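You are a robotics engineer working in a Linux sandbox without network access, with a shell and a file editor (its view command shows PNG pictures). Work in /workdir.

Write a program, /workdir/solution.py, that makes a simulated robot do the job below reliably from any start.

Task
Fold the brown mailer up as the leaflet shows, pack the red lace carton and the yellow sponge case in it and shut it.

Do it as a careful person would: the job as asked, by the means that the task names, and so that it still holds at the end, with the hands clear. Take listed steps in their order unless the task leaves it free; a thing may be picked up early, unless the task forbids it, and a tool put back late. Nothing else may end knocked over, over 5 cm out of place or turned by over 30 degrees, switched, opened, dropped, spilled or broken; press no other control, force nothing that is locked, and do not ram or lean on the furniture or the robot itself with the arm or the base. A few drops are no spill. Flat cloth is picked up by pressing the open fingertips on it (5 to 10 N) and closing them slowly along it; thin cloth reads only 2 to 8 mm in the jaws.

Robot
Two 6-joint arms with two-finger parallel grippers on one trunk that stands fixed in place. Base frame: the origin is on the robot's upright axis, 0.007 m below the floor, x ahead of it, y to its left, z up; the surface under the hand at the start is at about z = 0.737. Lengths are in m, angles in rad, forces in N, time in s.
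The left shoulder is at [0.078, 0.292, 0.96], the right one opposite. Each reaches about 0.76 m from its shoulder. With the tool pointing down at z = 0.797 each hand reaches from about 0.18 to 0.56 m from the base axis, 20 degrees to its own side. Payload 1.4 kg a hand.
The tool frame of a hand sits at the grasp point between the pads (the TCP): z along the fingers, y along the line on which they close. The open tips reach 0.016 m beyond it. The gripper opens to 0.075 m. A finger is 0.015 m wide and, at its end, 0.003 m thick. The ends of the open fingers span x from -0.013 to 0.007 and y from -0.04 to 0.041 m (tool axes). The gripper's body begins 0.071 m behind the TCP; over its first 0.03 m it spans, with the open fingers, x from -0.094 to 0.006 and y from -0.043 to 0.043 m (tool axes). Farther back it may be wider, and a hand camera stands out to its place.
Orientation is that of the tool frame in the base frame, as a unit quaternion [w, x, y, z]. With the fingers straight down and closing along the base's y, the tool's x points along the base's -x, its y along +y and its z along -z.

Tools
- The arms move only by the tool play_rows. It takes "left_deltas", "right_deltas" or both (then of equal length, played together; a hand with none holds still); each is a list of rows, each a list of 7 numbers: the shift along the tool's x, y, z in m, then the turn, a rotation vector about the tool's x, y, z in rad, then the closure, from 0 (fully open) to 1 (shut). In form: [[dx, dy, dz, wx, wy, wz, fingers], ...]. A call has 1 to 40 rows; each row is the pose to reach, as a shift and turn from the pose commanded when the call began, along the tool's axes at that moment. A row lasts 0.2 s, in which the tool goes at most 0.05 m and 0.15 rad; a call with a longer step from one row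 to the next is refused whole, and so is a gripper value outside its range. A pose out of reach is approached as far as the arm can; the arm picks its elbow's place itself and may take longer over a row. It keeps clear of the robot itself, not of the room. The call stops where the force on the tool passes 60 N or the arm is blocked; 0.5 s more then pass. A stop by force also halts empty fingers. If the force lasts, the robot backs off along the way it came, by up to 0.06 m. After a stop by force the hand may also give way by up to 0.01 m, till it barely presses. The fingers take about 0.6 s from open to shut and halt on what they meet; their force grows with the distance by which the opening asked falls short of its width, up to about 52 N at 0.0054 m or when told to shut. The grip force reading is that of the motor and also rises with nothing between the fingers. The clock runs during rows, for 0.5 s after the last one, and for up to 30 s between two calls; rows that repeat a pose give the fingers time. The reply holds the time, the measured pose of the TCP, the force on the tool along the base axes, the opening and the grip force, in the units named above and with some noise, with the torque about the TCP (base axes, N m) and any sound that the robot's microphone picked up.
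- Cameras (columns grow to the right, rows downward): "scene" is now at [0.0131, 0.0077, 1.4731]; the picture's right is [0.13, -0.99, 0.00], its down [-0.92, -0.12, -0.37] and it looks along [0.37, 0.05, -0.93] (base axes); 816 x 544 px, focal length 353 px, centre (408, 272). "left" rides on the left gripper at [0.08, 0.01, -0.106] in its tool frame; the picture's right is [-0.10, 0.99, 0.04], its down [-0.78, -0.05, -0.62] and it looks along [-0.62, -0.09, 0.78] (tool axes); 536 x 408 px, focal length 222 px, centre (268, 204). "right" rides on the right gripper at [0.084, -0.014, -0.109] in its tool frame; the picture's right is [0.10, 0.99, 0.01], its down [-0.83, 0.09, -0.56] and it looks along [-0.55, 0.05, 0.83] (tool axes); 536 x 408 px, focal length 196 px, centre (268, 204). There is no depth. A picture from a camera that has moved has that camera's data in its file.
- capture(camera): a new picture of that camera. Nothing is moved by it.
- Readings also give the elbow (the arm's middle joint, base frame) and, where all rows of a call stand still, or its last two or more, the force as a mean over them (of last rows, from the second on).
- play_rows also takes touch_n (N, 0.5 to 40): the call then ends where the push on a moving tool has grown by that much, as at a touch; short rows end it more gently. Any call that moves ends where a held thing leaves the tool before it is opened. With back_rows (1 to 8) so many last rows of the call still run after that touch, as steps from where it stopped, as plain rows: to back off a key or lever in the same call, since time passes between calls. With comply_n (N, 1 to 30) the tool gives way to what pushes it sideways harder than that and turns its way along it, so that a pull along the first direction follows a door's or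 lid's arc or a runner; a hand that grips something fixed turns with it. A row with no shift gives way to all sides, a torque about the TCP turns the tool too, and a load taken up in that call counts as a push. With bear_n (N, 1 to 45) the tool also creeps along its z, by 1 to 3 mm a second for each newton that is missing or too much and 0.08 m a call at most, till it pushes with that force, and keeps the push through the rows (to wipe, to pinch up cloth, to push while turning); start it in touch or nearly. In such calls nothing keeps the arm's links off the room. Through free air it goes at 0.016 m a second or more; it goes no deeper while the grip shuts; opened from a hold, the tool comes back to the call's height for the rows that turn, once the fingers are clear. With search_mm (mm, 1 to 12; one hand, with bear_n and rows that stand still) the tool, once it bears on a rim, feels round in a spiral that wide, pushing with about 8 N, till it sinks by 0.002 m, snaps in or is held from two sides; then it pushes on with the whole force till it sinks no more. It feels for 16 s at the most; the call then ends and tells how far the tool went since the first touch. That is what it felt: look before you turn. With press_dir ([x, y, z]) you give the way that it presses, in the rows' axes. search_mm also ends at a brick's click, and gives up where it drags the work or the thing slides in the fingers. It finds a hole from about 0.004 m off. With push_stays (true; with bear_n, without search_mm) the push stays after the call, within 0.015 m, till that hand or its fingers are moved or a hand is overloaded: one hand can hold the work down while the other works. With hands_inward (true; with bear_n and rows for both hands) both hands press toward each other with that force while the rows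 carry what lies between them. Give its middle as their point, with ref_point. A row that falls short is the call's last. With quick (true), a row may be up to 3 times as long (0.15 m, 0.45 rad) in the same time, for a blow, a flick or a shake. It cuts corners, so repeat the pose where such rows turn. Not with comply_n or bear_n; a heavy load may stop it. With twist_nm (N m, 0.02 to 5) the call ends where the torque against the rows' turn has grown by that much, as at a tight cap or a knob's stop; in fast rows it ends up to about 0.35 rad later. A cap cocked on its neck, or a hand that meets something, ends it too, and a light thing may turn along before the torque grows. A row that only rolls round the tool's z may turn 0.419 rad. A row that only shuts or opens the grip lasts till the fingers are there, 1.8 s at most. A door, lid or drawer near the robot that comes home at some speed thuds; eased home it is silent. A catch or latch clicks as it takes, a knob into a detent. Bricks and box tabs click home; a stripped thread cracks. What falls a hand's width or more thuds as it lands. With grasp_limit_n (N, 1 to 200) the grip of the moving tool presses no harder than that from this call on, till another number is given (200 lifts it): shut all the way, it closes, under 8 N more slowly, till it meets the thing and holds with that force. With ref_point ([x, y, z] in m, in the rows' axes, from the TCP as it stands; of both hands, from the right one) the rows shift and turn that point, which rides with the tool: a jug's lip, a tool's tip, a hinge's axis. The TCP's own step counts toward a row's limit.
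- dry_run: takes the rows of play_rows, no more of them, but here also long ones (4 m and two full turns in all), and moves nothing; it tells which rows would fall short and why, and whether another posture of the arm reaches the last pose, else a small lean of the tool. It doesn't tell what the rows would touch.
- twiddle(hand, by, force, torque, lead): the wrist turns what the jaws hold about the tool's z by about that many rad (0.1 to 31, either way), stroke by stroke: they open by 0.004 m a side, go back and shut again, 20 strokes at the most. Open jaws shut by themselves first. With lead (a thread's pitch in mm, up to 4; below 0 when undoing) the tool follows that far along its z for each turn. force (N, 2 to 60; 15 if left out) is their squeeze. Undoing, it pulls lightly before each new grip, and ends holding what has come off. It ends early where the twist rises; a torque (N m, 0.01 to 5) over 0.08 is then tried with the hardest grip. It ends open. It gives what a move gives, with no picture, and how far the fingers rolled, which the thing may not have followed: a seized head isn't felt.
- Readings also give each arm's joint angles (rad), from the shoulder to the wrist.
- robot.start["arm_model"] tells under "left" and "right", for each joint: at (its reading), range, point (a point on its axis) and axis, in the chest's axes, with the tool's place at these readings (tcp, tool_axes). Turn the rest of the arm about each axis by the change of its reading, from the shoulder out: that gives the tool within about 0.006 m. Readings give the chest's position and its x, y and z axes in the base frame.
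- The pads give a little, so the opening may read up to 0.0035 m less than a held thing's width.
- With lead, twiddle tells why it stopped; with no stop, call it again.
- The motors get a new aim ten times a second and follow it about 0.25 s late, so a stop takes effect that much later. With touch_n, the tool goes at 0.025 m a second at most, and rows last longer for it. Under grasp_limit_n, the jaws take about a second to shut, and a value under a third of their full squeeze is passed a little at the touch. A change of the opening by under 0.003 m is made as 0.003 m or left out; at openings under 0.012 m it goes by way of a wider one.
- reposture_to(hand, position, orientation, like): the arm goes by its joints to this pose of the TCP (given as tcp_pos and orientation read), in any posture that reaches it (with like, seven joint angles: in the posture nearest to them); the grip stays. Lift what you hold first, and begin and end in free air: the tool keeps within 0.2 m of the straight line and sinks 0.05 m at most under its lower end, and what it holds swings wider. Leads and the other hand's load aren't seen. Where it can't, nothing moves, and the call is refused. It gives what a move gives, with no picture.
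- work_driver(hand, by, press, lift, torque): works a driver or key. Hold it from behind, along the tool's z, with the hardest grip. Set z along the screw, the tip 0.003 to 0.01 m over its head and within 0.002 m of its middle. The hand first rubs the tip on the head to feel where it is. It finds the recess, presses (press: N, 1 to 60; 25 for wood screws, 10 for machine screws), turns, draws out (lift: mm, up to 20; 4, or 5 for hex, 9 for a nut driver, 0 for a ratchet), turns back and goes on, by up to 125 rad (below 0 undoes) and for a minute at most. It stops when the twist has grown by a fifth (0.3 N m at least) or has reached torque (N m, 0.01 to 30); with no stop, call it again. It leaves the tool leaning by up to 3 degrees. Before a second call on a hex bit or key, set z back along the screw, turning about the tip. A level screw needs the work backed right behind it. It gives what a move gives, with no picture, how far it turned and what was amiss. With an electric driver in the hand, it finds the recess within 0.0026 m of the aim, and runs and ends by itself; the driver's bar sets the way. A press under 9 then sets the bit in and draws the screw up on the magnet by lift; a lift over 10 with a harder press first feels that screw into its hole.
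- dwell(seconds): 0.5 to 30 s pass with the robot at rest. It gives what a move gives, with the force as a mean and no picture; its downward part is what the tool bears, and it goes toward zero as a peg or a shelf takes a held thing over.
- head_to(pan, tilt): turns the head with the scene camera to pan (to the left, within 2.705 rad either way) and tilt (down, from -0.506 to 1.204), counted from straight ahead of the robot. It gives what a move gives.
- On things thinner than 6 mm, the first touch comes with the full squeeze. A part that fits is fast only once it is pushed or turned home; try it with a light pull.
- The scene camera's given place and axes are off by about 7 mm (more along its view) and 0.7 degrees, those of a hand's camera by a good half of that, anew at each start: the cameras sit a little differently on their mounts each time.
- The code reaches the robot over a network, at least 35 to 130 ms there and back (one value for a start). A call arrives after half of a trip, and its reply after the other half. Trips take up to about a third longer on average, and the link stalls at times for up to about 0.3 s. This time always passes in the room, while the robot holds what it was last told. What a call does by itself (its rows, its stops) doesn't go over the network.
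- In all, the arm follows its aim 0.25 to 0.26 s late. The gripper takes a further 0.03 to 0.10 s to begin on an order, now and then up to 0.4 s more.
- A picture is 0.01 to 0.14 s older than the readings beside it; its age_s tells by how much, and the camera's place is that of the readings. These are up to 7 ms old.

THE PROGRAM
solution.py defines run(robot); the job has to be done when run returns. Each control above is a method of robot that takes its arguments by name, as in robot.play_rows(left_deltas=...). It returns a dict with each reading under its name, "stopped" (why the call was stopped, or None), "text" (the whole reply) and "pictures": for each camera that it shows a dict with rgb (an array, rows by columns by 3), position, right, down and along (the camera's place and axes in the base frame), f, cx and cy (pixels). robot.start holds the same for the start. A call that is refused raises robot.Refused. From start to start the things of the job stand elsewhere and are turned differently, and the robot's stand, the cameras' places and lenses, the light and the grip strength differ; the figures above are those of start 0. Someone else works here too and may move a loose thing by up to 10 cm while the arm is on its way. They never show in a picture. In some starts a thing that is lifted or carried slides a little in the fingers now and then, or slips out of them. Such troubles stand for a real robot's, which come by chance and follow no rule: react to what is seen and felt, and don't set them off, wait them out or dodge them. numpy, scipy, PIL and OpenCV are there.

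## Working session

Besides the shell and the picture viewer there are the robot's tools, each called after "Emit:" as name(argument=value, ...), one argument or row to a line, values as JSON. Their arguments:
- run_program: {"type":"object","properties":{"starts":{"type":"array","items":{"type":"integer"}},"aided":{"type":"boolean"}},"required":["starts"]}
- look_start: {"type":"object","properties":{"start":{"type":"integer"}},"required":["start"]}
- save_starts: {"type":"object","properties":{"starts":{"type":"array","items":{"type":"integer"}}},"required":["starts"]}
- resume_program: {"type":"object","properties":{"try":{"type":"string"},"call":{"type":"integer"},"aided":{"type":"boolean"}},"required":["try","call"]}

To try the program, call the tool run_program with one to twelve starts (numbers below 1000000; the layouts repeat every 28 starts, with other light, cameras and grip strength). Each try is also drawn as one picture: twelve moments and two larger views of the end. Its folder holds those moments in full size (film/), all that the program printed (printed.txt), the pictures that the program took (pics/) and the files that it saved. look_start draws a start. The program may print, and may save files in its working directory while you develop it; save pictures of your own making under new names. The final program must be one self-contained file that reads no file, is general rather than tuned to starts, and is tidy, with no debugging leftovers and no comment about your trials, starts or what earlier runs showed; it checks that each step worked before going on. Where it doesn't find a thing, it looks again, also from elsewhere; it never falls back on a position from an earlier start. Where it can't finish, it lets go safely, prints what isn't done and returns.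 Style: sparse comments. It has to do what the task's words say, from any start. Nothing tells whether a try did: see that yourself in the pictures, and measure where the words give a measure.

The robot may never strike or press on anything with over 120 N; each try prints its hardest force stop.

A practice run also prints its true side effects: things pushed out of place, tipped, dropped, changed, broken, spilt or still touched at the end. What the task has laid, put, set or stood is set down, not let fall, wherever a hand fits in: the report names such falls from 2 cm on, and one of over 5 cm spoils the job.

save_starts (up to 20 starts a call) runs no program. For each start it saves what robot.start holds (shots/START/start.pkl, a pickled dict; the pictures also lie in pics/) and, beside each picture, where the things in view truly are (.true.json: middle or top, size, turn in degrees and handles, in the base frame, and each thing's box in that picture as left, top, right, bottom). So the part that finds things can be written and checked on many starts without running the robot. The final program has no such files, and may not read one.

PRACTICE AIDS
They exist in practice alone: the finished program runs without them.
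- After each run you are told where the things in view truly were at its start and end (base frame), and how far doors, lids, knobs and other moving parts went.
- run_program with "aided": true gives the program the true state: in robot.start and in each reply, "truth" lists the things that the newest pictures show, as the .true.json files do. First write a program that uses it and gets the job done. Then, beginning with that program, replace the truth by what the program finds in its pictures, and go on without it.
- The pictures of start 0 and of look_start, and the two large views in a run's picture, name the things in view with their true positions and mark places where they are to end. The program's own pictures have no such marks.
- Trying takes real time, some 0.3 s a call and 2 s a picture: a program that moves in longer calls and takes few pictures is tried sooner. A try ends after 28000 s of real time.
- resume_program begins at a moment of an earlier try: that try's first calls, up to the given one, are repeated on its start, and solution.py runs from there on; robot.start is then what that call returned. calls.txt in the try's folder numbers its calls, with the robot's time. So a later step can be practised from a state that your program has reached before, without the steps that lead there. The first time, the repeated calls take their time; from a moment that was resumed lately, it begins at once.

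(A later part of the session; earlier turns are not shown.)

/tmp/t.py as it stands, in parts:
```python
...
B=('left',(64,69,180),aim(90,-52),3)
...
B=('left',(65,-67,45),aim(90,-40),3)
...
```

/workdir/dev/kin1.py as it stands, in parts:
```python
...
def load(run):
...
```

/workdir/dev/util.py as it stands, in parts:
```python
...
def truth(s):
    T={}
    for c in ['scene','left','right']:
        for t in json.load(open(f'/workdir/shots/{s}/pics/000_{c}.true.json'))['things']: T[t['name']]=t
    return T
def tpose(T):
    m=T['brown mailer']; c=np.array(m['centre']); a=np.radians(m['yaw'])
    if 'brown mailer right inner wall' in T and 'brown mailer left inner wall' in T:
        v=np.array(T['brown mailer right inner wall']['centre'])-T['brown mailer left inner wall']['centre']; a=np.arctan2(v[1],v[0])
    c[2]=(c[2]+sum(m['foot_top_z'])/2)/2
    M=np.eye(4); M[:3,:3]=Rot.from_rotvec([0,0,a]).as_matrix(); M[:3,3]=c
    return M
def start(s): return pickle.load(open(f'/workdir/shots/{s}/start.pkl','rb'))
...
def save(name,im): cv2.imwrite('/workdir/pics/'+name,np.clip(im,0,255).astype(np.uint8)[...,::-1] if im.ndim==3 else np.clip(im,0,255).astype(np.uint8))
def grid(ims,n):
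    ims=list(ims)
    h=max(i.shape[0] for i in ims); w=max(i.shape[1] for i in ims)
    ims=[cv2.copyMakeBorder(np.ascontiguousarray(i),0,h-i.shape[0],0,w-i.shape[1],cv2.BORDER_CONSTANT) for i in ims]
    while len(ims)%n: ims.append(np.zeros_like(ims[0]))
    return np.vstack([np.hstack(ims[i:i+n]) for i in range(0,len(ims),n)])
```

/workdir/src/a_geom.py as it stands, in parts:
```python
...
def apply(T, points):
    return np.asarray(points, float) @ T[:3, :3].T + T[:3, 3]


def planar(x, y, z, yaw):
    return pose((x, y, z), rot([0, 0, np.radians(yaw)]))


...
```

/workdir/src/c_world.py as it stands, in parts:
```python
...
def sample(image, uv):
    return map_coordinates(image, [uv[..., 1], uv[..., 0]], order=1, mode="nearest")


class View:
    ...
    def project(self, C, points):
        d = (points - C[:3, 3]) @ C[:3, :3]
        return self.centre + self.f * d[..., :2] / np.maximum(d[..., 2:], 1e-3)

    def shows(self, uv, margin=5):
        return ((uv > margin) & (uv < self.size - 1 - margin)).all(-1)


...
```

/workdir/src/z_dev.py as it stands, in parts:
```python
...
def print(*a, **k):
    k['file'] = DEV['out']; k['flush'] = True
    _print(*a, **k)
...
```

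Emit:
run_program(
  starts=[4,5,8,10,24,26],
  aided=true,
)

```text
start 4: the program ran to its end; ended at 79 s after 47 calls; force stops 0; side effects: mailer is still touched; picture: runs/055_start4/film.png
truly, at the start (base frame, m): brown mailer middle [0.458, -0.063, 0.737], turned -123.0 degrees; red lace carton middle [0.506, 0.242, 0.744], turned 134.0 degrees; brown mailer inside top [0.461, -0.065, 0.738], turned -123.0 degrees; yellow sponge case middle [0.483, -0.385, 0.744], turned 100.0 degrees; brown mailer right inner wall middle [0.344, -0.239, 0.737], turned to 0.0 degrees (shut 90.0, open 0.0); brown mailer right wall top middle [0.362, -0.21, 0.737], turned to 0.0 degrees (shut 90.0, open 0.0); brown mailer right outer wall middle [0.381, -0.18, 0.737], turned to 0.0 degrees (shut 90.0, open 0.0); brown mailer right back ear middle [0.465, -0.229, 0.737], turned to 0.0 degrees (shut 90.0, open 0.0)
truly, at the end (base frame, m): brown mailer middle [0.411, -0.055, 0.737], turned -98.0 degrees; red lace carton middle [0.506, 0.242, 0.744], turned 134.0 degrees; brown mailer inside top [0.415, -0.056, 0.738], turned -98.0 degrees; yellow sponge case middle [0.483, -0.385, 0.744], turned 100.0 degrees; brown mailer back wall middle [0.508, -0.069, 0.737], turned to -0.0 degrees (shut 90.0, open 0.0); brown mailer right back ear middle [0.492, -0.176, 0.767], turned to 83.6 degrees (shut 90.0, open 0.0); brown mailer right outer wall middle [0.392, -0.194, 0.737], turned to 0.0 degrees (shut 90.0, open 0.0); brown mailer left inner wall middle [0.439, 0.152, 0.737], turned to -0.0 degrees (shut 90.0, open 0.0); brown mailer left wall top middle [0.435, 0.118, 0.737], turned to -0.0 degrees (shut 90.0, open 0.0); brown mailer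 front wall middle [0.314, -0.042, 0.737], turned to 0.0 degrees (shut 90.0, open 0.0); brown mailer right wall top middle [0.388, -0.229, 0.737], turned to -0.0 degrees (shut 90.0, open 0.0); brown mailer left outer wall middle [0.43, 0.083, 0.737], turned to 0.0 degrees (shut 90.0, open 0.0); brown mailer right front ear middle [0.297, -0.176, 0.737], turned to 0.0 degrees (shut 90.0, open 0.0); brown mailer lid middle [0.604, -0.082, 0.737], turned to 0.0 degrees (shut 90.0, open 0.0); brown mailer left front ear middle [0.333, 0.091, 0.737], turned to 0.0 degrees (shut 90.0, open 0.0); brown mailer left back ear middle [0.525, 0.065, 0.737], turned to 0.0 degrees (shut 90.0, open 0.0)
truly, parts that move: brown mailer right inner wall turns from 90 (shut) to 0 (open) degrees: 0 at the start, 0 to 0 on the way, -0 at the end; brown mailer right wall top turns from 90 (shut) to 0 (open) degrees: 0 at the start, 0 to 0 on the way, -0 at the end; brown mailer right outer wall turns from 90 (shut) to 0 (open) degrees: 0 at the start, 0 to 0 on the way, 0 at the end; brown mailer right back ear turns from 90 (shut) to 0 (open) degrees: 0 at the start, 0 to 144.2 on the way, 83.6 at the end; brown mailer right front ear turns from 90 (shut) to 0 (open) degrees: -0 at the start, -0 to -0 on the way, 0 at the end; brown mailer right lid wing turns from 90 (shut) to 0 (open) degrees: 0 at the start, 0 to 0 on the way, 0 at the end; brown mailer left front ear turns from 90 (shut) to 0 (open) degrees: -0 at the start, -0 to -0 on the way, 0 at the end; brown mailer back wall turns from 90 (shut) to 0 (open) degrees: -0 at the start, -0 to -0 on the way, -0 at the end
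  r = _umath_linalg.det(a, signature=signature)

start 5: the program ran to its end; ended at 33 s after 24 calls; force stops 0; side effects: mailer back is still touched; picture: runs/055_start5/film.png
truly, at the start (base frame, m): brown mailer middle [0.338, -0.094, 0.727], turned -143.0 degrees; red lace carton middle [0.392, 0.267, 0.734], turned 66.0 degrees; brown mailer inside top [0.34, -0.097, 0.728], turned -143.0 degrees; yellow sponge case middle [0.331, -0.421, 0.734], turned 40.0 degrees; brown mailer right back ear middle [0.288, -0.252, 0.727], turned to 0.0 degrees (shut 90.0, open 0.0); brown mailer front wall middle [0.279, -0.016, 0.727], turned to 0.0 degrees (shut 90.0, open 0.0); brown mailer right lid wing middle [0.36, -0.323, 0.727], turned to 0.0 degrees (shut 90.0, open 0.0); brown mailer right outer wall middle [0.226, -0.178, 0.727], turned to 0.0 degrees (shut 90.0, open 0.0); brown mailer right wall top middle [0.198, -0.199, 0.727], turned to 0.0 degrees (shut 90.0, open 0.0); brown mailer back wall middle [0.397, -0.172, 0.727], turned to -0.0 degrees (shut 90.0, open 0.0); brown mailer left front ear middle [0.387, 0.065, 0.727], turned to -0.0 degrees (shut 90.0, open 0.0); brown mailer right inner wall middle [0.171, -0.22, 0.727], turned to 0.0 degrees (shut 90.0, open 0.0); brown mailer lid middle [0.455, -0.249, 0.727], turned to 0.0 degrees (shut 90.0, open 0.0); brown mailer right front ear middle [0.172, -0.098, 0.727], turned to -0.0 degrees (shut 90.0, open 0.0); brown mailer left outer wall middle [0.449, -0.009, 0.727], turned to 0.0 degrees (shut 90.0, open 0.0); brown mailer left wall top middle [0.477, 0.012, 0.727], turned to 0.0 degrees (shut 90.0, open 0.0)
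truly, at the end (base frame, m): brown mailer middle [0.338, -0.094, 0.727], turned -143.0 degrees; red lace carton middle [0.392, 0.267, 0.734], turned 66.0 degrees; brown mailer inside top [0.34, -0.097, 0.729], turned -143.0 degrees; yellow sponge case middle [0.331, -0.421, 0.734], turned 40.0 degrees; brown mailer front wall middle [0.279, -0.016, 0.727], turned to 0.0 degrees (shut 90.0, open 0.0); brown mailer back wall middle [0.397, -0.173, 0.727], turned to -0.0 degrees (shut 90.0, open 0.0); brown mailer right back ear middle [0.288, -0.253, 0.727], turned to 0.4 degrees (shut 90.0, open 0.0); brown mailer left front ear middle [0.387, 0.064, 0.727], turned to 0.0 degrees (shut 90.0, open 0.0); brown mailer right lid wing middle [0.359, -0.323, 0.727], turned to 0.3 degrees (shut 90.0, open 0.0); brown mailer lid middle [0.455, -0.249, 0.727], turned to 0.1 degrees (shut 90.0, open 0.0); brown mailer left outer wall middle [0.449, -0.01, 0.727], turned to 0.0 degrees (shut 90.0, open 0.0); brown mailer left wall top middle [0.477, 0.011, 0.727], turned to 0.0 degrees (shut 90.0, open 0.0); brown mailer right outer wall middle [0.226, -0.178, 0.727], turned to 0.0 degrees (shut 90.0, open 0.0); brown mailer right wall top middle [0.198, -0.199, 0.727], turned to -0.0 degrees (shut 90.0, open 0.0); brown mailer left inner wall middle [0.505, 0.032, 0.727], turned to -0.0 degrees (shut 90.0, open 0.0); brown mailer left back ear middle [0.504, -0.09, 0.727], turned to 0.1 degrees (shut 90.0, open 0.0)
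truly, parts that move: brown mailer right back ear turns from 90 (shut) to 0 (open) degrees: 0 at the start, 0 to 0.4 on the way, 0.4 at the end; brown mailer front wall turns from 90 (shut) to 0 (open) degrees: 0 at the start, 0 to 0 on the way, 0 at the end; brown mailer right lid wing turns from 90 (shut) to 0 (open) degrees: 0 at the start, 0 to 0.3 on the way, 0.3 at the end; brown mailer right outer wall turns from 90 (shut) to 0 (open) degrees: 0 at the start, 0 to 0 on the way, 0 at the end; brown mailer right wall top turns from 90 (shut) to 0 (open) degrees: 0 at the start, 0 to 0 on the way, -0 at the end; brown mailer back wall turns from 90 (shut) to 0 (open) degrees: -0 at the start, -0 to -0 on the way, -0 at the end; brown mailer left front ear turns from 90 (shut) to 0 (open) degrees: -0 at the start, -0 to -0 on the way, 0 at the end; brown mailer right inner wall turns from 90 (shut) to 0 (open) degrees: 0 at the start, 0 to 0 on the way, 0 at the end

start 8: the program ran to its end; ended at 118 s after 65 calls; force stops 0; side effects: none; picture: runs/055_start8/film.png
truly, at the start (base frame, m): brown mailer middle [0.315, -0.047, 0.725], turned -94.0 degrees; red lace carton middle [0.389, 0.291, 0.733], turned -83.0 degrees; brown mailer inside top [0.319, -0.047, 0.727], turned -94.0 degrees; yellow sponge case middle [0.299, -0.406, 0.733], turned 11.0 degrees; brown mailer left outer wall middle [0.326, 0.093, 0.725], turned to 0.0 degrees (shut 90.0, open 0.0); brown mailer left wall top middle [0.329, 0.128, 0.725], turned to 0.0 degrees (shut 90.0, open 0.0); brown mailer left inner wall middle [0.331, 0.162, 0.725], turned to 0.0 degrees (shut 90.0, open 0.0); brown mailer left front ear middle [0.229, 0.095, 0.725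], turned to -0.0 degrees (shut 90.0, open 0.0); brown mailer left back ear middle [0.422, 0.081, 0.725], turned to 0.0 degrees (shut 90.0, open 0.0); brown mailer right outer wall middle [0.305, -0.186, 0.725], turned to 0.0 degrees (shut 90.0, open 0.0); brown mailer right wall top middle [0.302, -0.221, 0.725], turned to 0.0 degrees (shut 90.0, open 0.0); brown mailer front wall middle [0.218, -0.039, 0.725], turned to 0.0 degrees (shut 90.0, open 0.0); brown mailer right front ear middle [0.209, -0.174, 0.725], turned to -0.0 degrees (shut 90.0, open 0.0); brown mailer back wall middle [0.413, -0.054, 0.725], turned to -0.0 degrees (shut 90.0, open 0.0); brown mailer right inner wall middle [0.3, -0.255, 0.725], turned to 0.0 degrees (shut 90.0, open 0.0); brown mailer right back ear middle [0.402, -0.188, 0.725], turned to 0.0 degrees (shut 90.0, open 0.0)
truly, at the end (base frame, m): brown mailer middle [0.317, -0.047, 0.726], turned -94.0 degrees; red lace carton middle [0.389, 0.291, 0.733], turned -83.0 degrees; brown mailer inside top [0.321, -0.047, 0.727], turned -94.0 degrees; yellow sponge case middle [0.299, -0.406, 0.733], turned 11.0 degrees; brown mailer left inner wall middle [0.33, 0.162, 0.725], turned to 0.0 degrees (shut 90.0, open 0.0); brown mailer right inner wall middle [0.303, -0.255, 0.725], turned to -0.0 degrees (shut 90.0, open 0.0); brown mailer left wall top middle [0.328, 0.128, 0.725], turned to 0.0 degrees (shut 90.0, open 0.0); brown mailer right wall top middle [0.306, -0.221, 0.725], turned to 0.0 degrees (shut 90.0, open 0.0); brown mailer right outer wall middle [0.308, -0.186, 0.726], turned to -0.0 degrees (shut 90.0, open 0.0); brown mailer left outer wall middle [0.326, 0.093, 0.726], turned to -0.0 degrees (shut 90.0,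 open 0.0); brown mailer left back ear middle [0.42, 0.053, 0.755], turned to 87.7 degrees (shut 90.0, open 0.0); brown mailer right back ear middle [0.407, -0.159, 0.755], turned to 86.8 degrees (shut 90.0, open 0.0); brown mailer right front ear middle [0.212, -0.175, 0.726], turned to 0.0 degrees (shut 90.0, open 0.0); brown mailer left front ear middle [0.229, 0.094, 0.726], turned to 0.0 degrees (shut 90.0, open 0.0); brown mailer left lid wing middle [0.52, 0.061, 0.726], turned to 0.0 degrees (shut 90.0, open 0.0); brown mailer right lid wing middle [0.505, -0.179, 0.726], turned to 0.0 degrees (shut 90.0, open 0.0)
truly, parts that move: brown mailer left outer wall turns from 90 (shut) to 0 (open) degrees: 0 at the start, 0 to 0 on the way, -0 at the end; brown mailer left wall top turns from 90 (shut) to 0 (open) degrees: 0 at the start, 0 to 0 on the way, 0 at the end; brown mailer left inner wall turns from 90 (shut) to 0 (open) degrees: 0 at the start, 0 to 0 on the way, 0 at the end; brown mailer left front ear turns from 90 (shut) to 0 (open) degrees: -0 at the start, -0 to -0 on the way, 0 at the end; brown mailer left back ear turns from 90 (shut) to 0 (open) degrees: 0 at the start, 0 to 151 on the way, 87.7 at the end; brown mailer right outer wall turns from 90 (shut) to 0 (open) degrees: 0 at the start, 0 to 0 on the way, -0 at the end; brown mailer right wall top turns from 90 (shut) to 0 (open) degrees: 0 at the start, 0 to 0 on the way, 0 at the end; brown mailer front wall turns from 90 (shut) to 0 (open) degrees: 0 at the start, 0 to 0 on the way, 0 at the end

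start 10: the program ran to its end; ended at 120 s after 65 calls; force stops 0; side effects: none; picture: runs/055_start10/film.png
truly, at the start (base frame, m): brown mailer middle [0.38, -0.124, 0.722], turned -82.0 degrees; red lace carton middle [0.434, 0.281, 0.729], turned 109.0 degrees; brown mailer inside top [0.384, -0.123, 0.723], turned -82.0 degrees; yellow sponge case middle [0.319, -0.49, 0.729], turned -118.0 degrees; brown mailer right inner wall middle [0.408, -0.331, 0.722], turned to 0.0 degrees (shut 90.0, open 0.0); brown mailer right wall top middle [0.404, -0.297, 0.722], turned to 0.0 degrees (shut 90.0, open 0.0); brown mailer right front ear middle [0.302, -0.271, 0.722], turned to -0.0 degrees (shut 90.0, open 0.0); brown mailer right outer wall middle [0.399, -0.263, 0.722], turned to 0.0 degrees (shut 90.0, open 0.0); brown mailer right back ear middle [0.494, -0.245, 0.722], turned to 0.0 degrees (shut 90.0, open 0.0); brown mailer left front ear middle [0.266, -0.003, 0.722], turned to -0.0 degrees (shut 90.0, open 0.0); brown mailer left wall top middle [0.357, 0.049, 0.722], turned to 0.0 degrees (shut 90.0, open 0.0); brown mailer left inner wall middle [0.352, 0.083, 0.722], turned to 0.0 degrees (shut 90.0, open 0.0); brown mailer left outer wall middle [0.361, 0.015, 0.722], turned to 0.0 degrees (shut 90.0, open 0.0); brown mailer front wall middle [0.283, -0.137, 0.722], turned to 0.0 degrees (shut 90.0, open 0.0); brown mailer back wall middle [0.477, -0.111, 0.722], turned to -0.0 degrees (shut 90.0, open 0.0); brown mailer left back ear middle [0.458, 0.023, 0.722], turned to 0.0 degrees (shut 90.0, open 0.0)
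truly, at the end (base frame, m): brown mailer middle [0.377, -0.091, 0.722], turned -85.0 degrees; red lace carton middle [0.434, 0.281, 0.729], turned 109.0 degrees; brown mailer inside top [0.381, -0.091, 0.723], turned -85.0 degrees; yellow sponge case middle [0.319, -0.49, 0.729], turned -118.0 degrees; brown mailer left inner wall middle [0.358, 0.117, 0.722], turned to 0.0 degrees (shut 90.0, open 0.0); brown mailer right inner wall middle [0.396, -0.299, 0.722], turned to -0.0 degrees (shut 90.0, open 0.0); brown mailer left wall top middle [0.361, 0.083, 0.722], turned to 0.0 degrees (shut 90.0, open 0.0); brown mailer right wall top middle [0.393, -0.265, 0.722], turned to -0.0 degrees (shut 90.0, open 0.0); brown mailer left outer wall middle [0.365, 0.048, 0.722], turned to -0.0 degrees (shut 90.0, open 0.0); brown mailer right outer wall middle [0.39, -0.23, 0.722], turned to 0.0 degrees (shut 90.0, open 0.0); brown mailer left back ear middle [0.464, 0.024, 0.752], turned to 87.0 degrees (shut 90.0, open 0.0); brown mailer left front ear middle [0.269, 0.034, 0.722], turned to -0.0 degrees (shut 90.0, open 0.0); brown mailer right back ear middle [0.483, -0.189, 0.752], turned to 85.7 degrees (shut 90.0, open 0.0); brown mailer right front ear middle [0.293, -0.234, 0.722], turned to 0.0 degrees (shut 90.0, open 0.0); brown mailer left lid wing middle [0.562, 0.047, 0.722], turned to 0.0 degrees (shut 90.0, open 0.0); brown mailer right lid wing middle [0.584, -0.193, 0.722], turned to 0.0 degrees (shut 90.0, open 0.0)
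truly, parts that move: brown mailer right inner wall turns from 90 (shut) to 0 (open) degrees: 0 at the start, 0 to 0 on the way, -0 at the end; brown mailer right wall top turns from 90 (shut) to 0 (open) degrees: 0 at the start, 0 to 0 on the way, -0 at the end; brown mailer right front ear turns from 90 (shut) to 0 (open) degrees: -0 at the start, -0 to -0 on the way, 0 at the end; brown mailer right outer wall turns from 90 (shut) to 0 (open) degrees: 0 at the start, 0 to 0 on the way, 0 at the end; brown mailer right back ear turns from 90 (shut) to 0 (open) degrees: 0 at the start, 0 to 147.7 on the way, 85.7 at the end; brown mailer left front ear turns from 90 (shut) to 0 (open) degrees: -0 at the start, -0 to -0 on the way, -0 at the end; brown mailer left wall top turns from 90 (shut) to 0 (open) degrees: 0 at the start, 0 to 0 on the way, 0 at the end; brown mailer left inner wall turns from 90 (shut) to 0 (open) degrees: 0 at the start, 0 to 0 on the way, 0 at the end

start 24: the program ran to its end; ended at 121 s after 65 calls; force stops 0; side effects: none; picture: runs/055_start24/film.png
truly, at the start (base frame, m): brown mailer middle [0.313, 0.054, 0.723], turned -63.0 degrees; red lace carton middle [0.358, 0.349, 0.731], turned -138.0 degrees; brown mailer inside top [0.317, 0.056, 0.725], turned -63.0 degrees; yellow sponge case middle [0.409, -0.373, 0.731], turned 83.0 degrees; brown mailer left back ear middle [0.338, 0.219, 0.723], turned to 0.0 degrees (shut 90.0, open 0.0); brown mailer left outer wall middle [0.25, 0.179, 0.723], turned to 0.0 degrees (shut 90.0, open 0.0); brown mailer back wall middle [0.401, 0.099, 0.723], turned to -0.0 degrees (shut 90.0, open 0.0); brown mailer left lid wing middle [0.433, 0.251, 0.723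], turned to 0.0 degrees (shut 90.0, open 0.0); brown mailer left wall top middle [0.234, 0.21, 0.723], turned to 0.0 degrees (shut 90.0, open 0.0); brown mailer left inner wall middle [0.218, 0.241, 0.723], turned to 0.0 degrees (shut 90.0, open 0.0); brown mailer lid middle [0.487, 0.143, 0.723], turned to 0.0 degrees (shut 90.0, open 0.0); brown mailer left front ear middle [0.166, 0.13, 0.723], turned to -0.0 degrees (shut 90.0, open 0.0); brown mailer front wall middle [0.226, 0.01, 0.723], turned to 0.0 degrees (shut 90.0, open 0.0); brown mailer tuck flap middle [0.569, 0.185, 0.723], turned to -0.0 degrees (shut 90.0, open 0.0); brown mailer right back ear middle [0.461, -0.021, 0.723], turned to 0.0 degrees (shut 90.0, open 0.0); brown mailer right lid wing middle [0.543, 0.037, 0.723], turned to 0.0 degrees (shut 90.0, open 0.0)
truly, at the end (base frame, m): brown mailer middle [0.36, 0.006, 0.723], turned -75.0 degrees; red lace carton middle [0.358, 0.349, 0.731], turned -138.0 degrees; brown mailer inside top [0.364, 0.007, 0.725], turned -75.0 degrees; yellow sponge case middle [0.409, -0.373, 0.731], turned 83.0 degrees; brown mailer right wall top middle [0.407, -0.162, 0.723], turned to -0.1 degrees (shut 90.0, open 0.0); brown mailer left inner wall middle [0.305, 0.208, 0.724], turned to 0.1 degrees (shut 90.0, open 0.0); brown mailer right back ear middle [0.482, -0.071, 0.753], turned to 86.6 degrees (shut 90.0, open 0.0); brown mailer right inner wall middle [0.416, -0.196, 0.723], turned to -0.0 degrees (shut 90.0, open 0.0); brown mailer right outer wall middle [0.398, -0.129, 0.723], turned to 0.1 degrees (shut 90.0, open 0.0); brown mailer left wall top middle [0.314, 0.175, 0.723], turned to 0.1 degrees (shut 90.0, open 0.0); brown mailer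 left outer wall middle [0.323, 0.141, 0.723], turned to 0.3 degrees (shut 90.0, open 0.0); brown mailer left front ear middle [0.231, 0.11, 0.723], turned to 0.1 degrees (shut 90.0, open 0.0); brown mailer right front ear middle [0.303, -0.15, 0.723], turned to 0.0 degrees (shut 90.0, open 0.0); brown mailer left back ear middle [0.418, 0.16, 0.732], turned to 17.6 degrees (shut 90.0, open 0.0); brown mailer right lid wing middle [0.581, -0.058, 0.723], turned to 0.1 degrees (shut 90.0, open 0.0); brown mailer back wall middle [0.455, 0.032, 0.723], turned to -0.0 degrees (shut 90.0, open 0.0)
truly, parts that move: brown mailer left back ear turns from 90 (shut) to 0 (open) degrees: 0 at the start, 0 to 40 on the way, 17.6 at the end; brown mailer left outer wall turns from 90 (shut) to 0 (open) degrees: 0 at the start, 0 to 0.3 on the way, 0.3 at the end; brown mailer back wall turns from 90 (shut) to 0 (open) degrees: -0 at the start, -0 to -0 on the way, -0 at the end; brown mailer left lid wing turns from 90 (shut) to 0 (open) degrees: 0 at the start, 0 to 0.1 on the way, 0.1 at the end; brown mailer left wall top turns from 90 (shut) to 0 (open) degrees: 0 at the start, 0 to 0.1 on the way, 0.1 at the end; brown mailer left inner wall turns from 90 (shut) to 0 (open) degrees: 0 at the start, 0 to 0.1 on the way, 0.1 at the end; brown mailer lid turns from 90 (shut) to 0 (open) degrees: 0 at the start, 0 to 0 on the way, -0 at the end; brown mailer left front ear turns from 90 (shut) to 0 (open) degrees: -0 at the start, -0 to 0.1 on the way, 0.1 at the end

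start 26: the program ran to its end; ended at 33 s after 24 calls; force stops 0; side effects: mailer back is still touched; picture: runs/055_start26/film.png
truly, at the start (base frame, m): brown mailer middle [0.359, -0.021, 0.725], turned -50.0 degrees; red lace carton middle [0.343, 0.351, 0.732], turned -39.0 degrees; brown mailer inside top [0.362, -0.019, 0.726], turned -50.0 degrees; yellow sponge case middle [0.404, -0.387, 0.732], turned -86.0 degrees; brown mailer right front ear middle [0.372, -0.187, 0.725], turned to -0.0 degrees (shut 90.0, open 0.0); brown mailer left back ear middle [0.346, 0.144, 0.725], turned to 0.0 degrees (shut 90.0, open 0.0); brown mailer left lid wing middle [0.431, 0.197, 0.725], turned to 0.0 degrees (shut 90.0, open 0.0); brown mailer right outer wall middle [0.449, -0.128, 0.725], turned to 0.0 degrees (shut 90.0, open 0.0); brown mailer right wall top middle [0.472, -0.155, 0.725], turned to 0.0 degrees (shut 90.0, open 0.0); brown mailer right inner wall middle [0.494, -0.181, 0.725], turned to 0.0 degrees (shut 90.0, open 0.0); brown mailer back wall middle [0.434, 0.042, 0.725], turned to -0.0 degrees (shut 90.0, open 0.0); brown mailer left outer wall middle [0.268, 0.086, 0.725], turned to 0.0 degrees (shut 90.0, open 0.0); brown mailer left wall top middle [0.246, 0.112, 0.725], turned to 0.0 degrees (shut 90.0, open 0.0); brown mailer lid middle [0.507, 0.104, 0.725], turned to 0.0 degrees (shut 90.0, open 0.0); brown mailer left inner wall middle [0.224, 0.139, 0.725], turned to 0.0 degrees (shut 90.0, open 0.0); brown mailer front wall middle [0.284, -0.084, 0.725], turned to 0.0 degrees (shut 90.0, open 0.0)
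truly, at the end (base frame, m): brown mailer middle [0.359, -0.021, 0.725], turned -50.0 degrees; red lace carton middle [0.343, 0.351, 0.732], turned -39.0 degrees; brown mailer inside top [0.362, -0.018, 0.727], turned -50.0 degrees; yellow sponge case middle [0.404, -0.387, 0.732], turned -86.0 degrees; brown mailer left back ear middle [0.345, 0.144, 0.725], turned to 0.0 degrees (shut 90.0, open 0.0); brown mailer right front ear middle [0.373, -0.186, 0.725], turned to 0.0 degrees (shut 90.0, open 0.0); brown mailer right outer wall middle [0.45, -0.127, 0.725], turned to 0.0 degrees (shut 90.0, open 0.0); brown mailer back wall middle [0.433, 0.043, 0.725], turned to -0.0 degrees (shut 90.0, open 0.0); brown mailer front wall middle [0.284, -0.085, 0.725], turned to 0.0 degrees (shut 90.0, open 0.0); brown mailer left lid wing middle [0.43, 0.198, 0.725], turned to 0.1 degrees (shut 90.0, open 0.0); brown mailer right wall top middle [0.472, -0.154, 0.725], turned to -0.0 degrees (shut 90.0, open 0.0); brown mailer left outer wall middle [0.268, 0.085, 0.725], turned to 0.0 degrees (shut 90.0, open 0.0); brown mailer lid middle [0.507, 0.105, 0.725], turned to 0.0 degrees (shut 90.0, open 0.0); brown mailer left wall top middle [0.245, 0.112, 0.725], turned to -0.0 degrees (shut 90.0, open 0.0); brown mailer right inner wall middle [0.495, -0.18, 0.725], turned to -0.0 degrees (shut 90.0, open 0.0); brown mailer right back ear middle [0.52, -0.061, 0.725], turned to 0.0 degrees (shut 90.0, open 0.0)
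truly, parts that move: brown mailer right front ear turns from 90 (shut) to 0 (open) degrees: -0 at the start, -0 to -0 on the way, 0 at the end; brown mailer left back ear turns from 90 (shut) to 0 (open) degrees: 0 at the start, 0 to 0 on the way, 0 at the end; brown mailer left lid wing turns from 90 (shut) to 0 (open) degrees: 0 at the start, 0 to 0.1 on the way, 0.1 at the end; brown mailer right outer wall turns from 90 (shut) to 0 (open) degrees: 0 at the start, 0 to 0 on the way, 0 at the end; brown mailer right wall top turns from 90 (shut) to 0 (open) degrees: 0 at the start, 0 to 0 on the way, -0 at the end; brown mailer right inner wall turns from 90 (shut) to 0 (open) degrees: 0 at the start, 0 to 0 on the way, -0 at the end; brown mailer back wall turns from 90 (shut) to 0 (open) degrees: -0 at the start, -0 to -0 on the way, -0 at the end; brown mailer left outer wall turns from 90 (shut) to 0 (open) degrees: 0 at the start, 0 to 0 on the way, 0 at the end
```

```bash
cd /workdir; for d in runs/054*; do echo $d $(stat -c %y $d/printed.txt $d/log.txt | cut -c12-19); sed -n '/^goal/,$p' $d/log.txt | cut -c1-190 | grep -v TRUE | head -8; tail -1 $d/log.txt; done
```

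```text
runs/054*stat: cannot statx 'runs/054*/printed.txt': No such file or directory
stat: cannot statx 'runs/054*/log.txt': No such file or directory
sed: can't read runs/054*/log.txt: No such file or directory
tail: cannot open 'runs/054*/log.txt' for reading: No such file or directory
```

```bash
cd /workdir && for s in 5 26 4 24; do d=runs/055_start$s; echo $d; sed -n '/^goal/,$p' $d/log.txt | cut -c1-190 | head -6; tail -1 $d/log.txt; done; sed -n '/^goal/,$p' runs/055_start24/log.txt | cut -c1-170 | tail -n +7
```

```text
runs/055_start5
goal [375.8 -70.  724.9 -90. ]
#22 t27 | L [-65,-53,16] e[-1,0,1] F[0,0,3] w0 | R [64,114,16] e[1,0,1] F[1,0,2] w0 
#23 t29 | L [-63,-53,2] e[1,0,8] F[1,-4,22] w0 | R [68,112,2] e[4,-1,8] F[10,-3,45] w0 
#24 t33 | L [-56,-57,5] e[-29,27,11] F[0,-3,1] w0 | R [68,111,6] e[152,-7,12] F[1,1,3] w0  stopped in row 21 (right hand): the arm was blocked (hand on something outside); the commanded pose
Traceback (most recent call last):
  File "solution.py", line 918, in dev_run

runs/055_start26
goal [378.  -26.  724.9 -90. ]
#22 t27 | L [-80,96,16] e[0,-2,1] F[-2,0,3] w0 | R [80,-38,16] e[0,-1,1] F[0,-4,1] w0 
#23 t28 | L [-82,96,2] e[-2,-2,8] F[-10,-3,31] w0 | R [80,-40,1] e[-1,-2,7] F[-2,-11,31] w0 
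#24 t33 | L [-87,93,7] e[-101,-48,13] F[-1,0,3] w0 | R [75,-37,6] e[26,29,12] F[0,0,3] w0  stopped in row 19 (left hand): the arm was blocked (hand on something outside); the commanded pose 
Traceback (most recent call last):
  File "solution.py", line 918, in dev_run

runs/055_start4
goal [405.7 -55.  735.5 -90. ]
#20 t22 | L [-88,-26,16] e[1,0,1] F[0,-1,2] w0 | R [89,87,16] e[0,1,1] F[0,1,1] w0 
#21 t23 | L [-89,-26,2] e[0,0,8] F[0,-7,14] w0 | R [89,87,0] e[0,1,6] F[3,-3,12] w0 BOX[0.459,-0.064,0.737] -123.0 0 
#22 t28 | L [-38,-99,3] e[-9,21,9] F[-3,3,8] w0 | R [63,81,1] e[2,11,7] F[6,-1,10] w0 BOX[0.42,-0.061,0.737] -100.0 0 
#23 t29 | L [-31,-120,14] e[-2,0,-1] F[0,0,-3] w0 | R [62,72,13] e[1,2,-2] F[0,1,-4] w0 BOX[0.413,-0.06,0.737] -98.0 0 
#24 t32 | L [-210,0,110] e[0,0,0] F[3,5,0] w0 | R [210,1,109] e[0,1,-1] F[-1,4,-1] w0 

runs/055_start24
goal [340.5  50.2 727.  -90. ]
#22 t28 | L [-94,75,15] e[0,-2,0] F[-1,-1,3] w0 | R [93,-16,17] e[0,1,2] F[1,-3,2] w0 
#23 t29 | L [-97,75,-1] e[-3,-2,5] F[-8,-8,42] w0 | R [94,-17,1] e[0,0,7] F[1,-7,21] w0 BOX[0.314,0.054,0.723] -63.0 0 
#24 t34 | L [-93,78,-2] e[-55,-56,4] F[-10,-8,38] w0 | R [92,-19,1] e[5,17,7] F[3,1,11] w0 
#25 t35 | L [-40,129,14] e[-3,-4,-1] F[1,1,-2] w0 | R [87,-36,13] e[0,-1,-2] F[0,1,-3] w0 BOX[0.358,0.038,0.723] -67.0 0 
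#26 t38 | L [-209,1,109] e[1,1,-1] F[1,5,-2] w0 | R [209,-2,111] e[-1,-2,1] F[2,-1,-2] w0 
  TRUE [0.36, 0.006, 0.723] -75.0 tilt 0 Lbe=18 Rbe=87
  TRUE [0.358, 0.038, 0.723] -67.0 tilt 0 
  seen 12 scene 285 of 329 [360.   32.9 726.9 -66.8] 
  TRUE [0.358, 0.038, 0.723] -67.0 tilt 0 
  seen 13 left 154 of 211 [359.5  33.1 727.  -66.8] 
  TRUE [0.358, 0.038, 0.723] -67.0 tilt 0 
  seen 14 right 207 of 225 [359.6  33.2 727.  -66.8] 
#30 t41 | L [-32,32,13] e[-2,2,1] F[0,0,2] w0 
#31 t43 | L [-33,28,-2] e[24,2,17] F[-5,1,27] w0 BOX[0.359,0.036,0.723] -67.0 0 
#32 t46 | R [138,90,19] e[1,-2,3] F[0,5,0] w75 
#33 t47 | R [139,90,3] e[-1,3,11] F[0,5,15] w75 
#34 t48 | R [132,89,3] e[30,2,5] F[8,5,11] w75 
#35 t52 | R [128,90,5] e[30,-2,-2] F[8,-5,1] w75 
#36 t58 | R [124,89,30] e[28,0,-3] F[8,6,2] w75 Rbe=23
#37 t59 | R [132,91,75] e[1,-1,1] F[0,13,-1] w75 Rbe=8
pry True
  TRUE [0.359, 0.036, 0.723] -67.0 tilt 0 Rbe=8
#39 t61 | R [181,87,2] e[1,-1,1] F[-1,-6,2] w0 
#40 t63 | R [177,87,1] e[17,-1,0] F[11,3,8] w0 
#41 t64 | R [160,88,26] e[18,0,-5] F[10,8,1] w0 BOX[0.359,0.036,0.723] -66.0 0 Rbe=29
#42 t66 | R [114,88,45] e[5,0,-3] F[2,0,-3] w0 Rbe=85
#43 t73 | R [68,87,27] e[2,-1,0] F[1,-3,0] w0 Rbe=151
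#44 t76 | R [146,89,89] e[1,1,-1] F[-1,-6,-1] w0 Rbe=88
#45 t77 | R [211,0,110] e[1,0,0] F[0,6,0] w0 
#46 t80 | L [-211,0,107] e[-1,0,-3] F[3,2,0] w0 BOX[0.356,0.039,0.723] -67.0 0 
  TRUE [0.356, 0.039, 0.723] -67.0 tilt 0 Rbe=88
#48 t83 | R [29,28,14] e[-1,-2,2] F[0,1,1] w0 
#49 t85 | R [31,26,-1] e[-18,2,21] F[2,3,22] w0 
#50 t87 | L [-137,93,18] e[0,1,2] F[-2,-4,2] w75 
#51 t88 | L [-138,93,2] e[5,4,6] F[1,-1,16] w75 
#52 t89 | L [-133,92,2] e[-27,-3,-2] F[-10,-1,14] w75 BOX[0.356,0.04,0.723] -67.0 0 
#53 t92 | L [-133,92,3] e[-33,-5,-6] F[-6,3,7] w75 
#54 t98 | L [-123,91,31] e[-24,-3,-6] F[-6,1,0] w75 BOX[0.356,0.039,0.723] -67.0 0 Lbe=26
#55 t100 | L [-132,93,73] e[0,1,-1] F[-2,-5,1] w75 Lbe=9
pry True
  TRUE [0.356, 0.039, 0.723] -67.0 tilt 0 Lbe=9 Rbe=88
#57 t102 | L [-180,89,-1] e[0,1,-2] F[-4,-2,8] w0 
#58 t103 | L [-177,87,-2] e[-17,-1,-3] F[-26,-2,34] w0 
#59 t105 | L [-162,86,21] e[-20,-2,-10] F[-10,1,2] w0 Lbe=25
#60 t106 | L [-144,88,35] e[-35,0,-12] F[-16,-1,10] w0 | r [36,25,-2] e[-12,1,20] F[5,1,26] w0 BOX[0.359,0.032,0.723] -68.0 0 Lbe=40
#61 t114 | L [-117,97,8] e[-52,9,-19] F[-17,2,4] w0 | r [57,13,-3] e[9,-10,18] F[10,0,31] w0 BOX[0.362,0.004,0.723] -75.0 0 Lbe=11 Rbe=87
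#62 t116 | L [-145,89,90] e[0,1,0] F[2,0,-2] w0 Lbe=18
#63 t118 | L [-209,1,107] e[1,1,-3] F[3,2,0] w0 
#64 t120 | R [209,-1,111] e[-1,-1,1] F[1,5,0] w0 BOX[0.36,0.006,0.723] -75.0 0 
  TRUE [0.36, 0.006, 0.723] -75.0 tilt 0 Lbe=18 Rbe=87
```

```bash
cd /workdir && cat > /tmp/pv.py <<'EOF'
import sys; sys.path.insert(0,'/workdir/dev')
from geo import *
ims=[];im2=[]
for s in (4,5,8,10,24,26):
    L=pickle.load(open('/workdir/runs/055_start%d/log.pkl'%s,'rb'))
    P=[e for e in L if e[0]=='pic']
    v=View('scene',P[0][3]['pictures']['scene']); print(s,{k:np.round(x,2).tolist() for k,x in L[0][2].items()})
    ims.append(cv2.resize(v.rgb[:420,80:740],None,fx=.6,fy=.6,interpolation=cv2.INTER_AREA))
    for e in P[11:13]:
        if e[2]!='scene' and e[1]<22: im2.append(cv2.resize(e[3]['pictures'][e[2]]['rgb'][::-1,::-1],None,fx=.44,fy=.44,interpolation=cv2.INTER_AREA))
util.save('a.jpg',util.grid([util.grid(ims,3),util.grid(im2,5)],1))
EOF
python3 /tmp/pv.py; grep -h "reach\|range" runs/055*/log.txt | head
```

```text
4 {'scene': [0.12999999523162842, -0.20000000298023224], 'left': [0.20999999344348907, -0.10999999940395355], 'right': [0.30000001192092896, -0.05999999865889549]}
5 {'scene': [0.20999999344348907, -0.11999999731779099], 'left': [0.12999999523162842, -0.20999999344348907], 'right': [0.14000000059604645, -0.14000000059604645]}
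8 {'scene': [0.10000000149011612, -0.3199999928474426], 'left': [0.15000000596046448, -0.27000001072883606], 'right': [0.20000000298023224, -0.20999999344348907]}
10 {'scene': [0.23999999463558197, -0.09000000357627869], 'left': [0.2199999988079071, -0.10999999940395355], 'right': [0.18000000715255737, -0.17000000178813934]}
24 {'scene': [0.23999999463558197, -0.12999999523162842], 'left': [0.20000000298023224, -0.1599999964237213], 'right': [0.12999999523162842, -0.18000000715255737]}
26 {'scene': [0.17000000178813934, -0.20000000298023224], 'left': [0.1599999964237213, -0.2800000011920929], 'right': [0.1899999976158142, -0.27000001072883606]}
    raise Failed("a move fell short: " + str(stop or "out of reach"))
a pose is out of the right arm's range
    raise Failed("a move fell short: " + str(stop or "out of reach"))
```

View /workdir/pics/a.jpg

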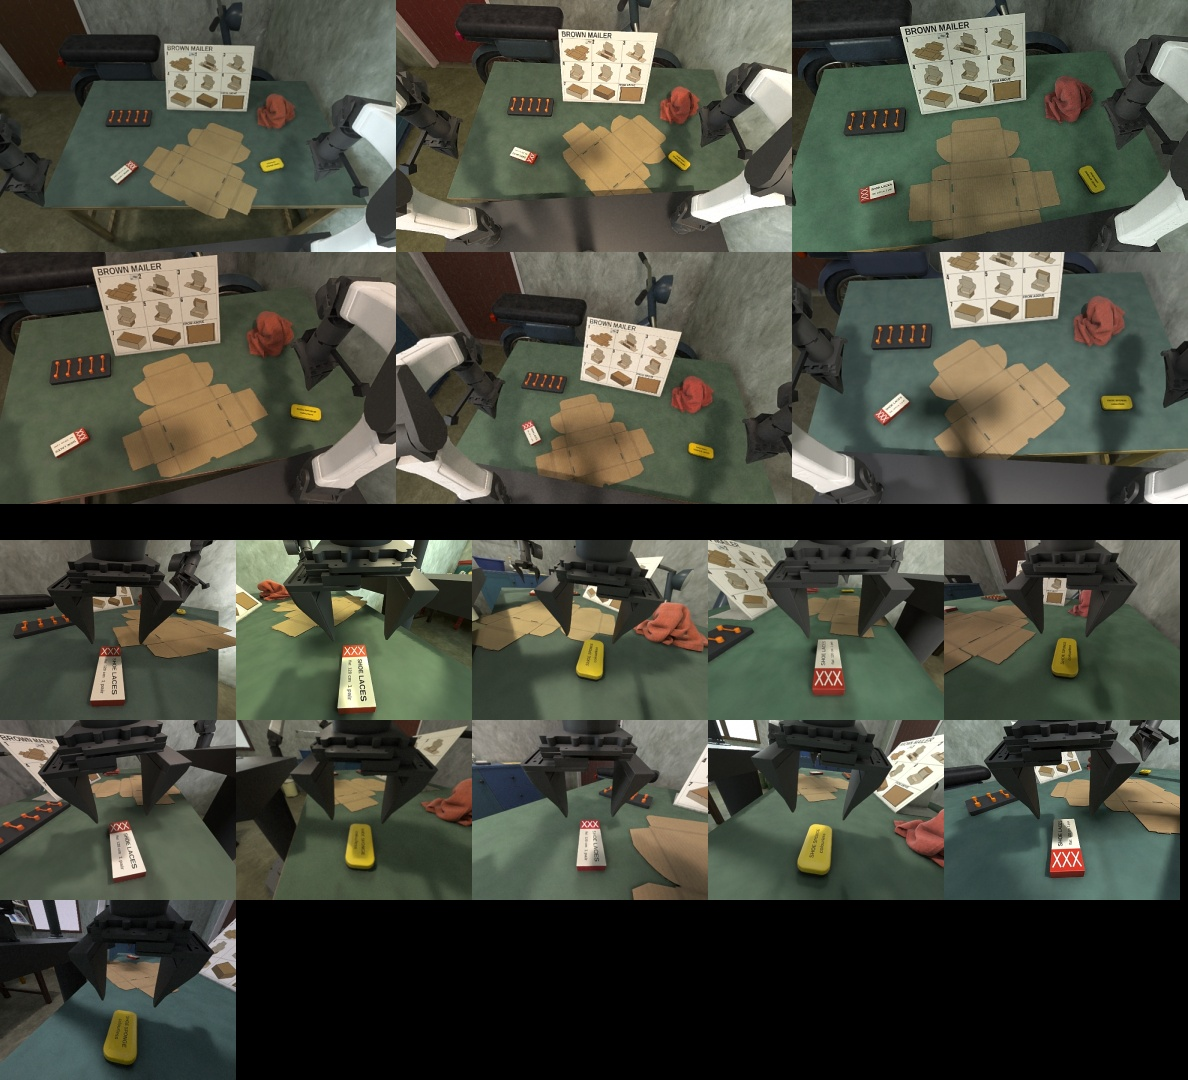

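```bash
cd /workdir && cat > /tmp/col.py <<'EOF'
import sys,os; sys.path.insert(0,'/workdir/dev')
from geo import *
np.set_printoptions(precision=2)
S={}
def feats(v,uv):
    uv=uv[v.shows(uv)]
    g=np.log(v.rgb[...,1].astype(float)+3)
    return np.c_[sample(v.warmth,uv),sample(v.blueness,uv),sample(g,uv)]
def gridpts(x,y,z,n=12): X,Y=np.meshgrid(np.linspace(*x,n),np.linspace(*y,n)); return np.c_[X.ravel(),Y.ravel(),0*X.ravel()+z]
for s in sorted(map(int,os.listdir('/workdir/shots'))):
    T=util.truth(s); B=util.tpose(T); B[:3,3]*=1000
    v=View('scene',util.start(s)['pictures']['scene']); P=lambda F,p:feats(v,v.project(v.reading,apply(F,p)))
    card=np.median(P(B,gridpts((-220,220),(-55,55),1,30)),0)
    tb=np.vstack([P(B,gridpts((a*260,a*330),(-60,20),0,20)) for a in (1,-1)]); tb=tb[tb[:,0]<np.percentile(tb[:,0],50)]
    S.setdefault('card',[]).append(card); S.setdefault('table',[]).append(np.median(tb,0)-card)
    for n in ('red lace carton','yellow sponge case'):
        if n not in T: continue
        f=P(planar(*1000*np.array(T[n]['centre']),T[n]['yaw']),gridpts((-45,45),(-18,18),9,20))
        if len(f)<300: continue
        if n[0]=='r':
            S.setdefault('white',[]).append(np.median(f[f[:,2]>=np.percentile(f[:,2],70)],0)-card); S.setdefault('red',[]).append(np.median(f[f[:,0]>=np.percentile(f[:,0],90)],0)-card)
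        else: S.setdefault('yellow',[]).append(np.median(f[f[:,1]<=np.percentile(f[:,1],50)],0)-card)
for k,x in S.items(): print(k,len(x),*np.percentile(x,[0,10,50,90,100],axis=0).T)
EOF
python3 /tmp/col.py
```

```text
card 48 [0.08 0.12 0.19 0.27 0.33] [-0.52 -0.46 -0.36 -0.27 -0.24] [4.39 4.56 4.75 4.91 5.11]
table 48 [-0.53 -0.47 -0.39 -0.25 -0.14] [-0.03  0.06  0.18  0.26  0.32] [-1.22 -0.73 -0.42 -0.07  0.03]
white 48 [-0.22 -0.18 -0.16 -0.13 -0.11] [0.16 0.2  0.23 0.28 0.36] [-0.46  0.27  0.56  0.77  0.79]
red 48 [-0.11  0.12  0.41  0.68  0.79] [-0.17  0.    0.17  0.25  0.34] [-2.29 -1.28 -0.56 -0.31 -0.13]
yellow 48 [-0.09 -0.06 -0.02  0.01  0.04] [-1.92 -1.64 -1.2  -0.85 -0.42] [-0.54 -0.07  0.24  0.45  0.57]
```

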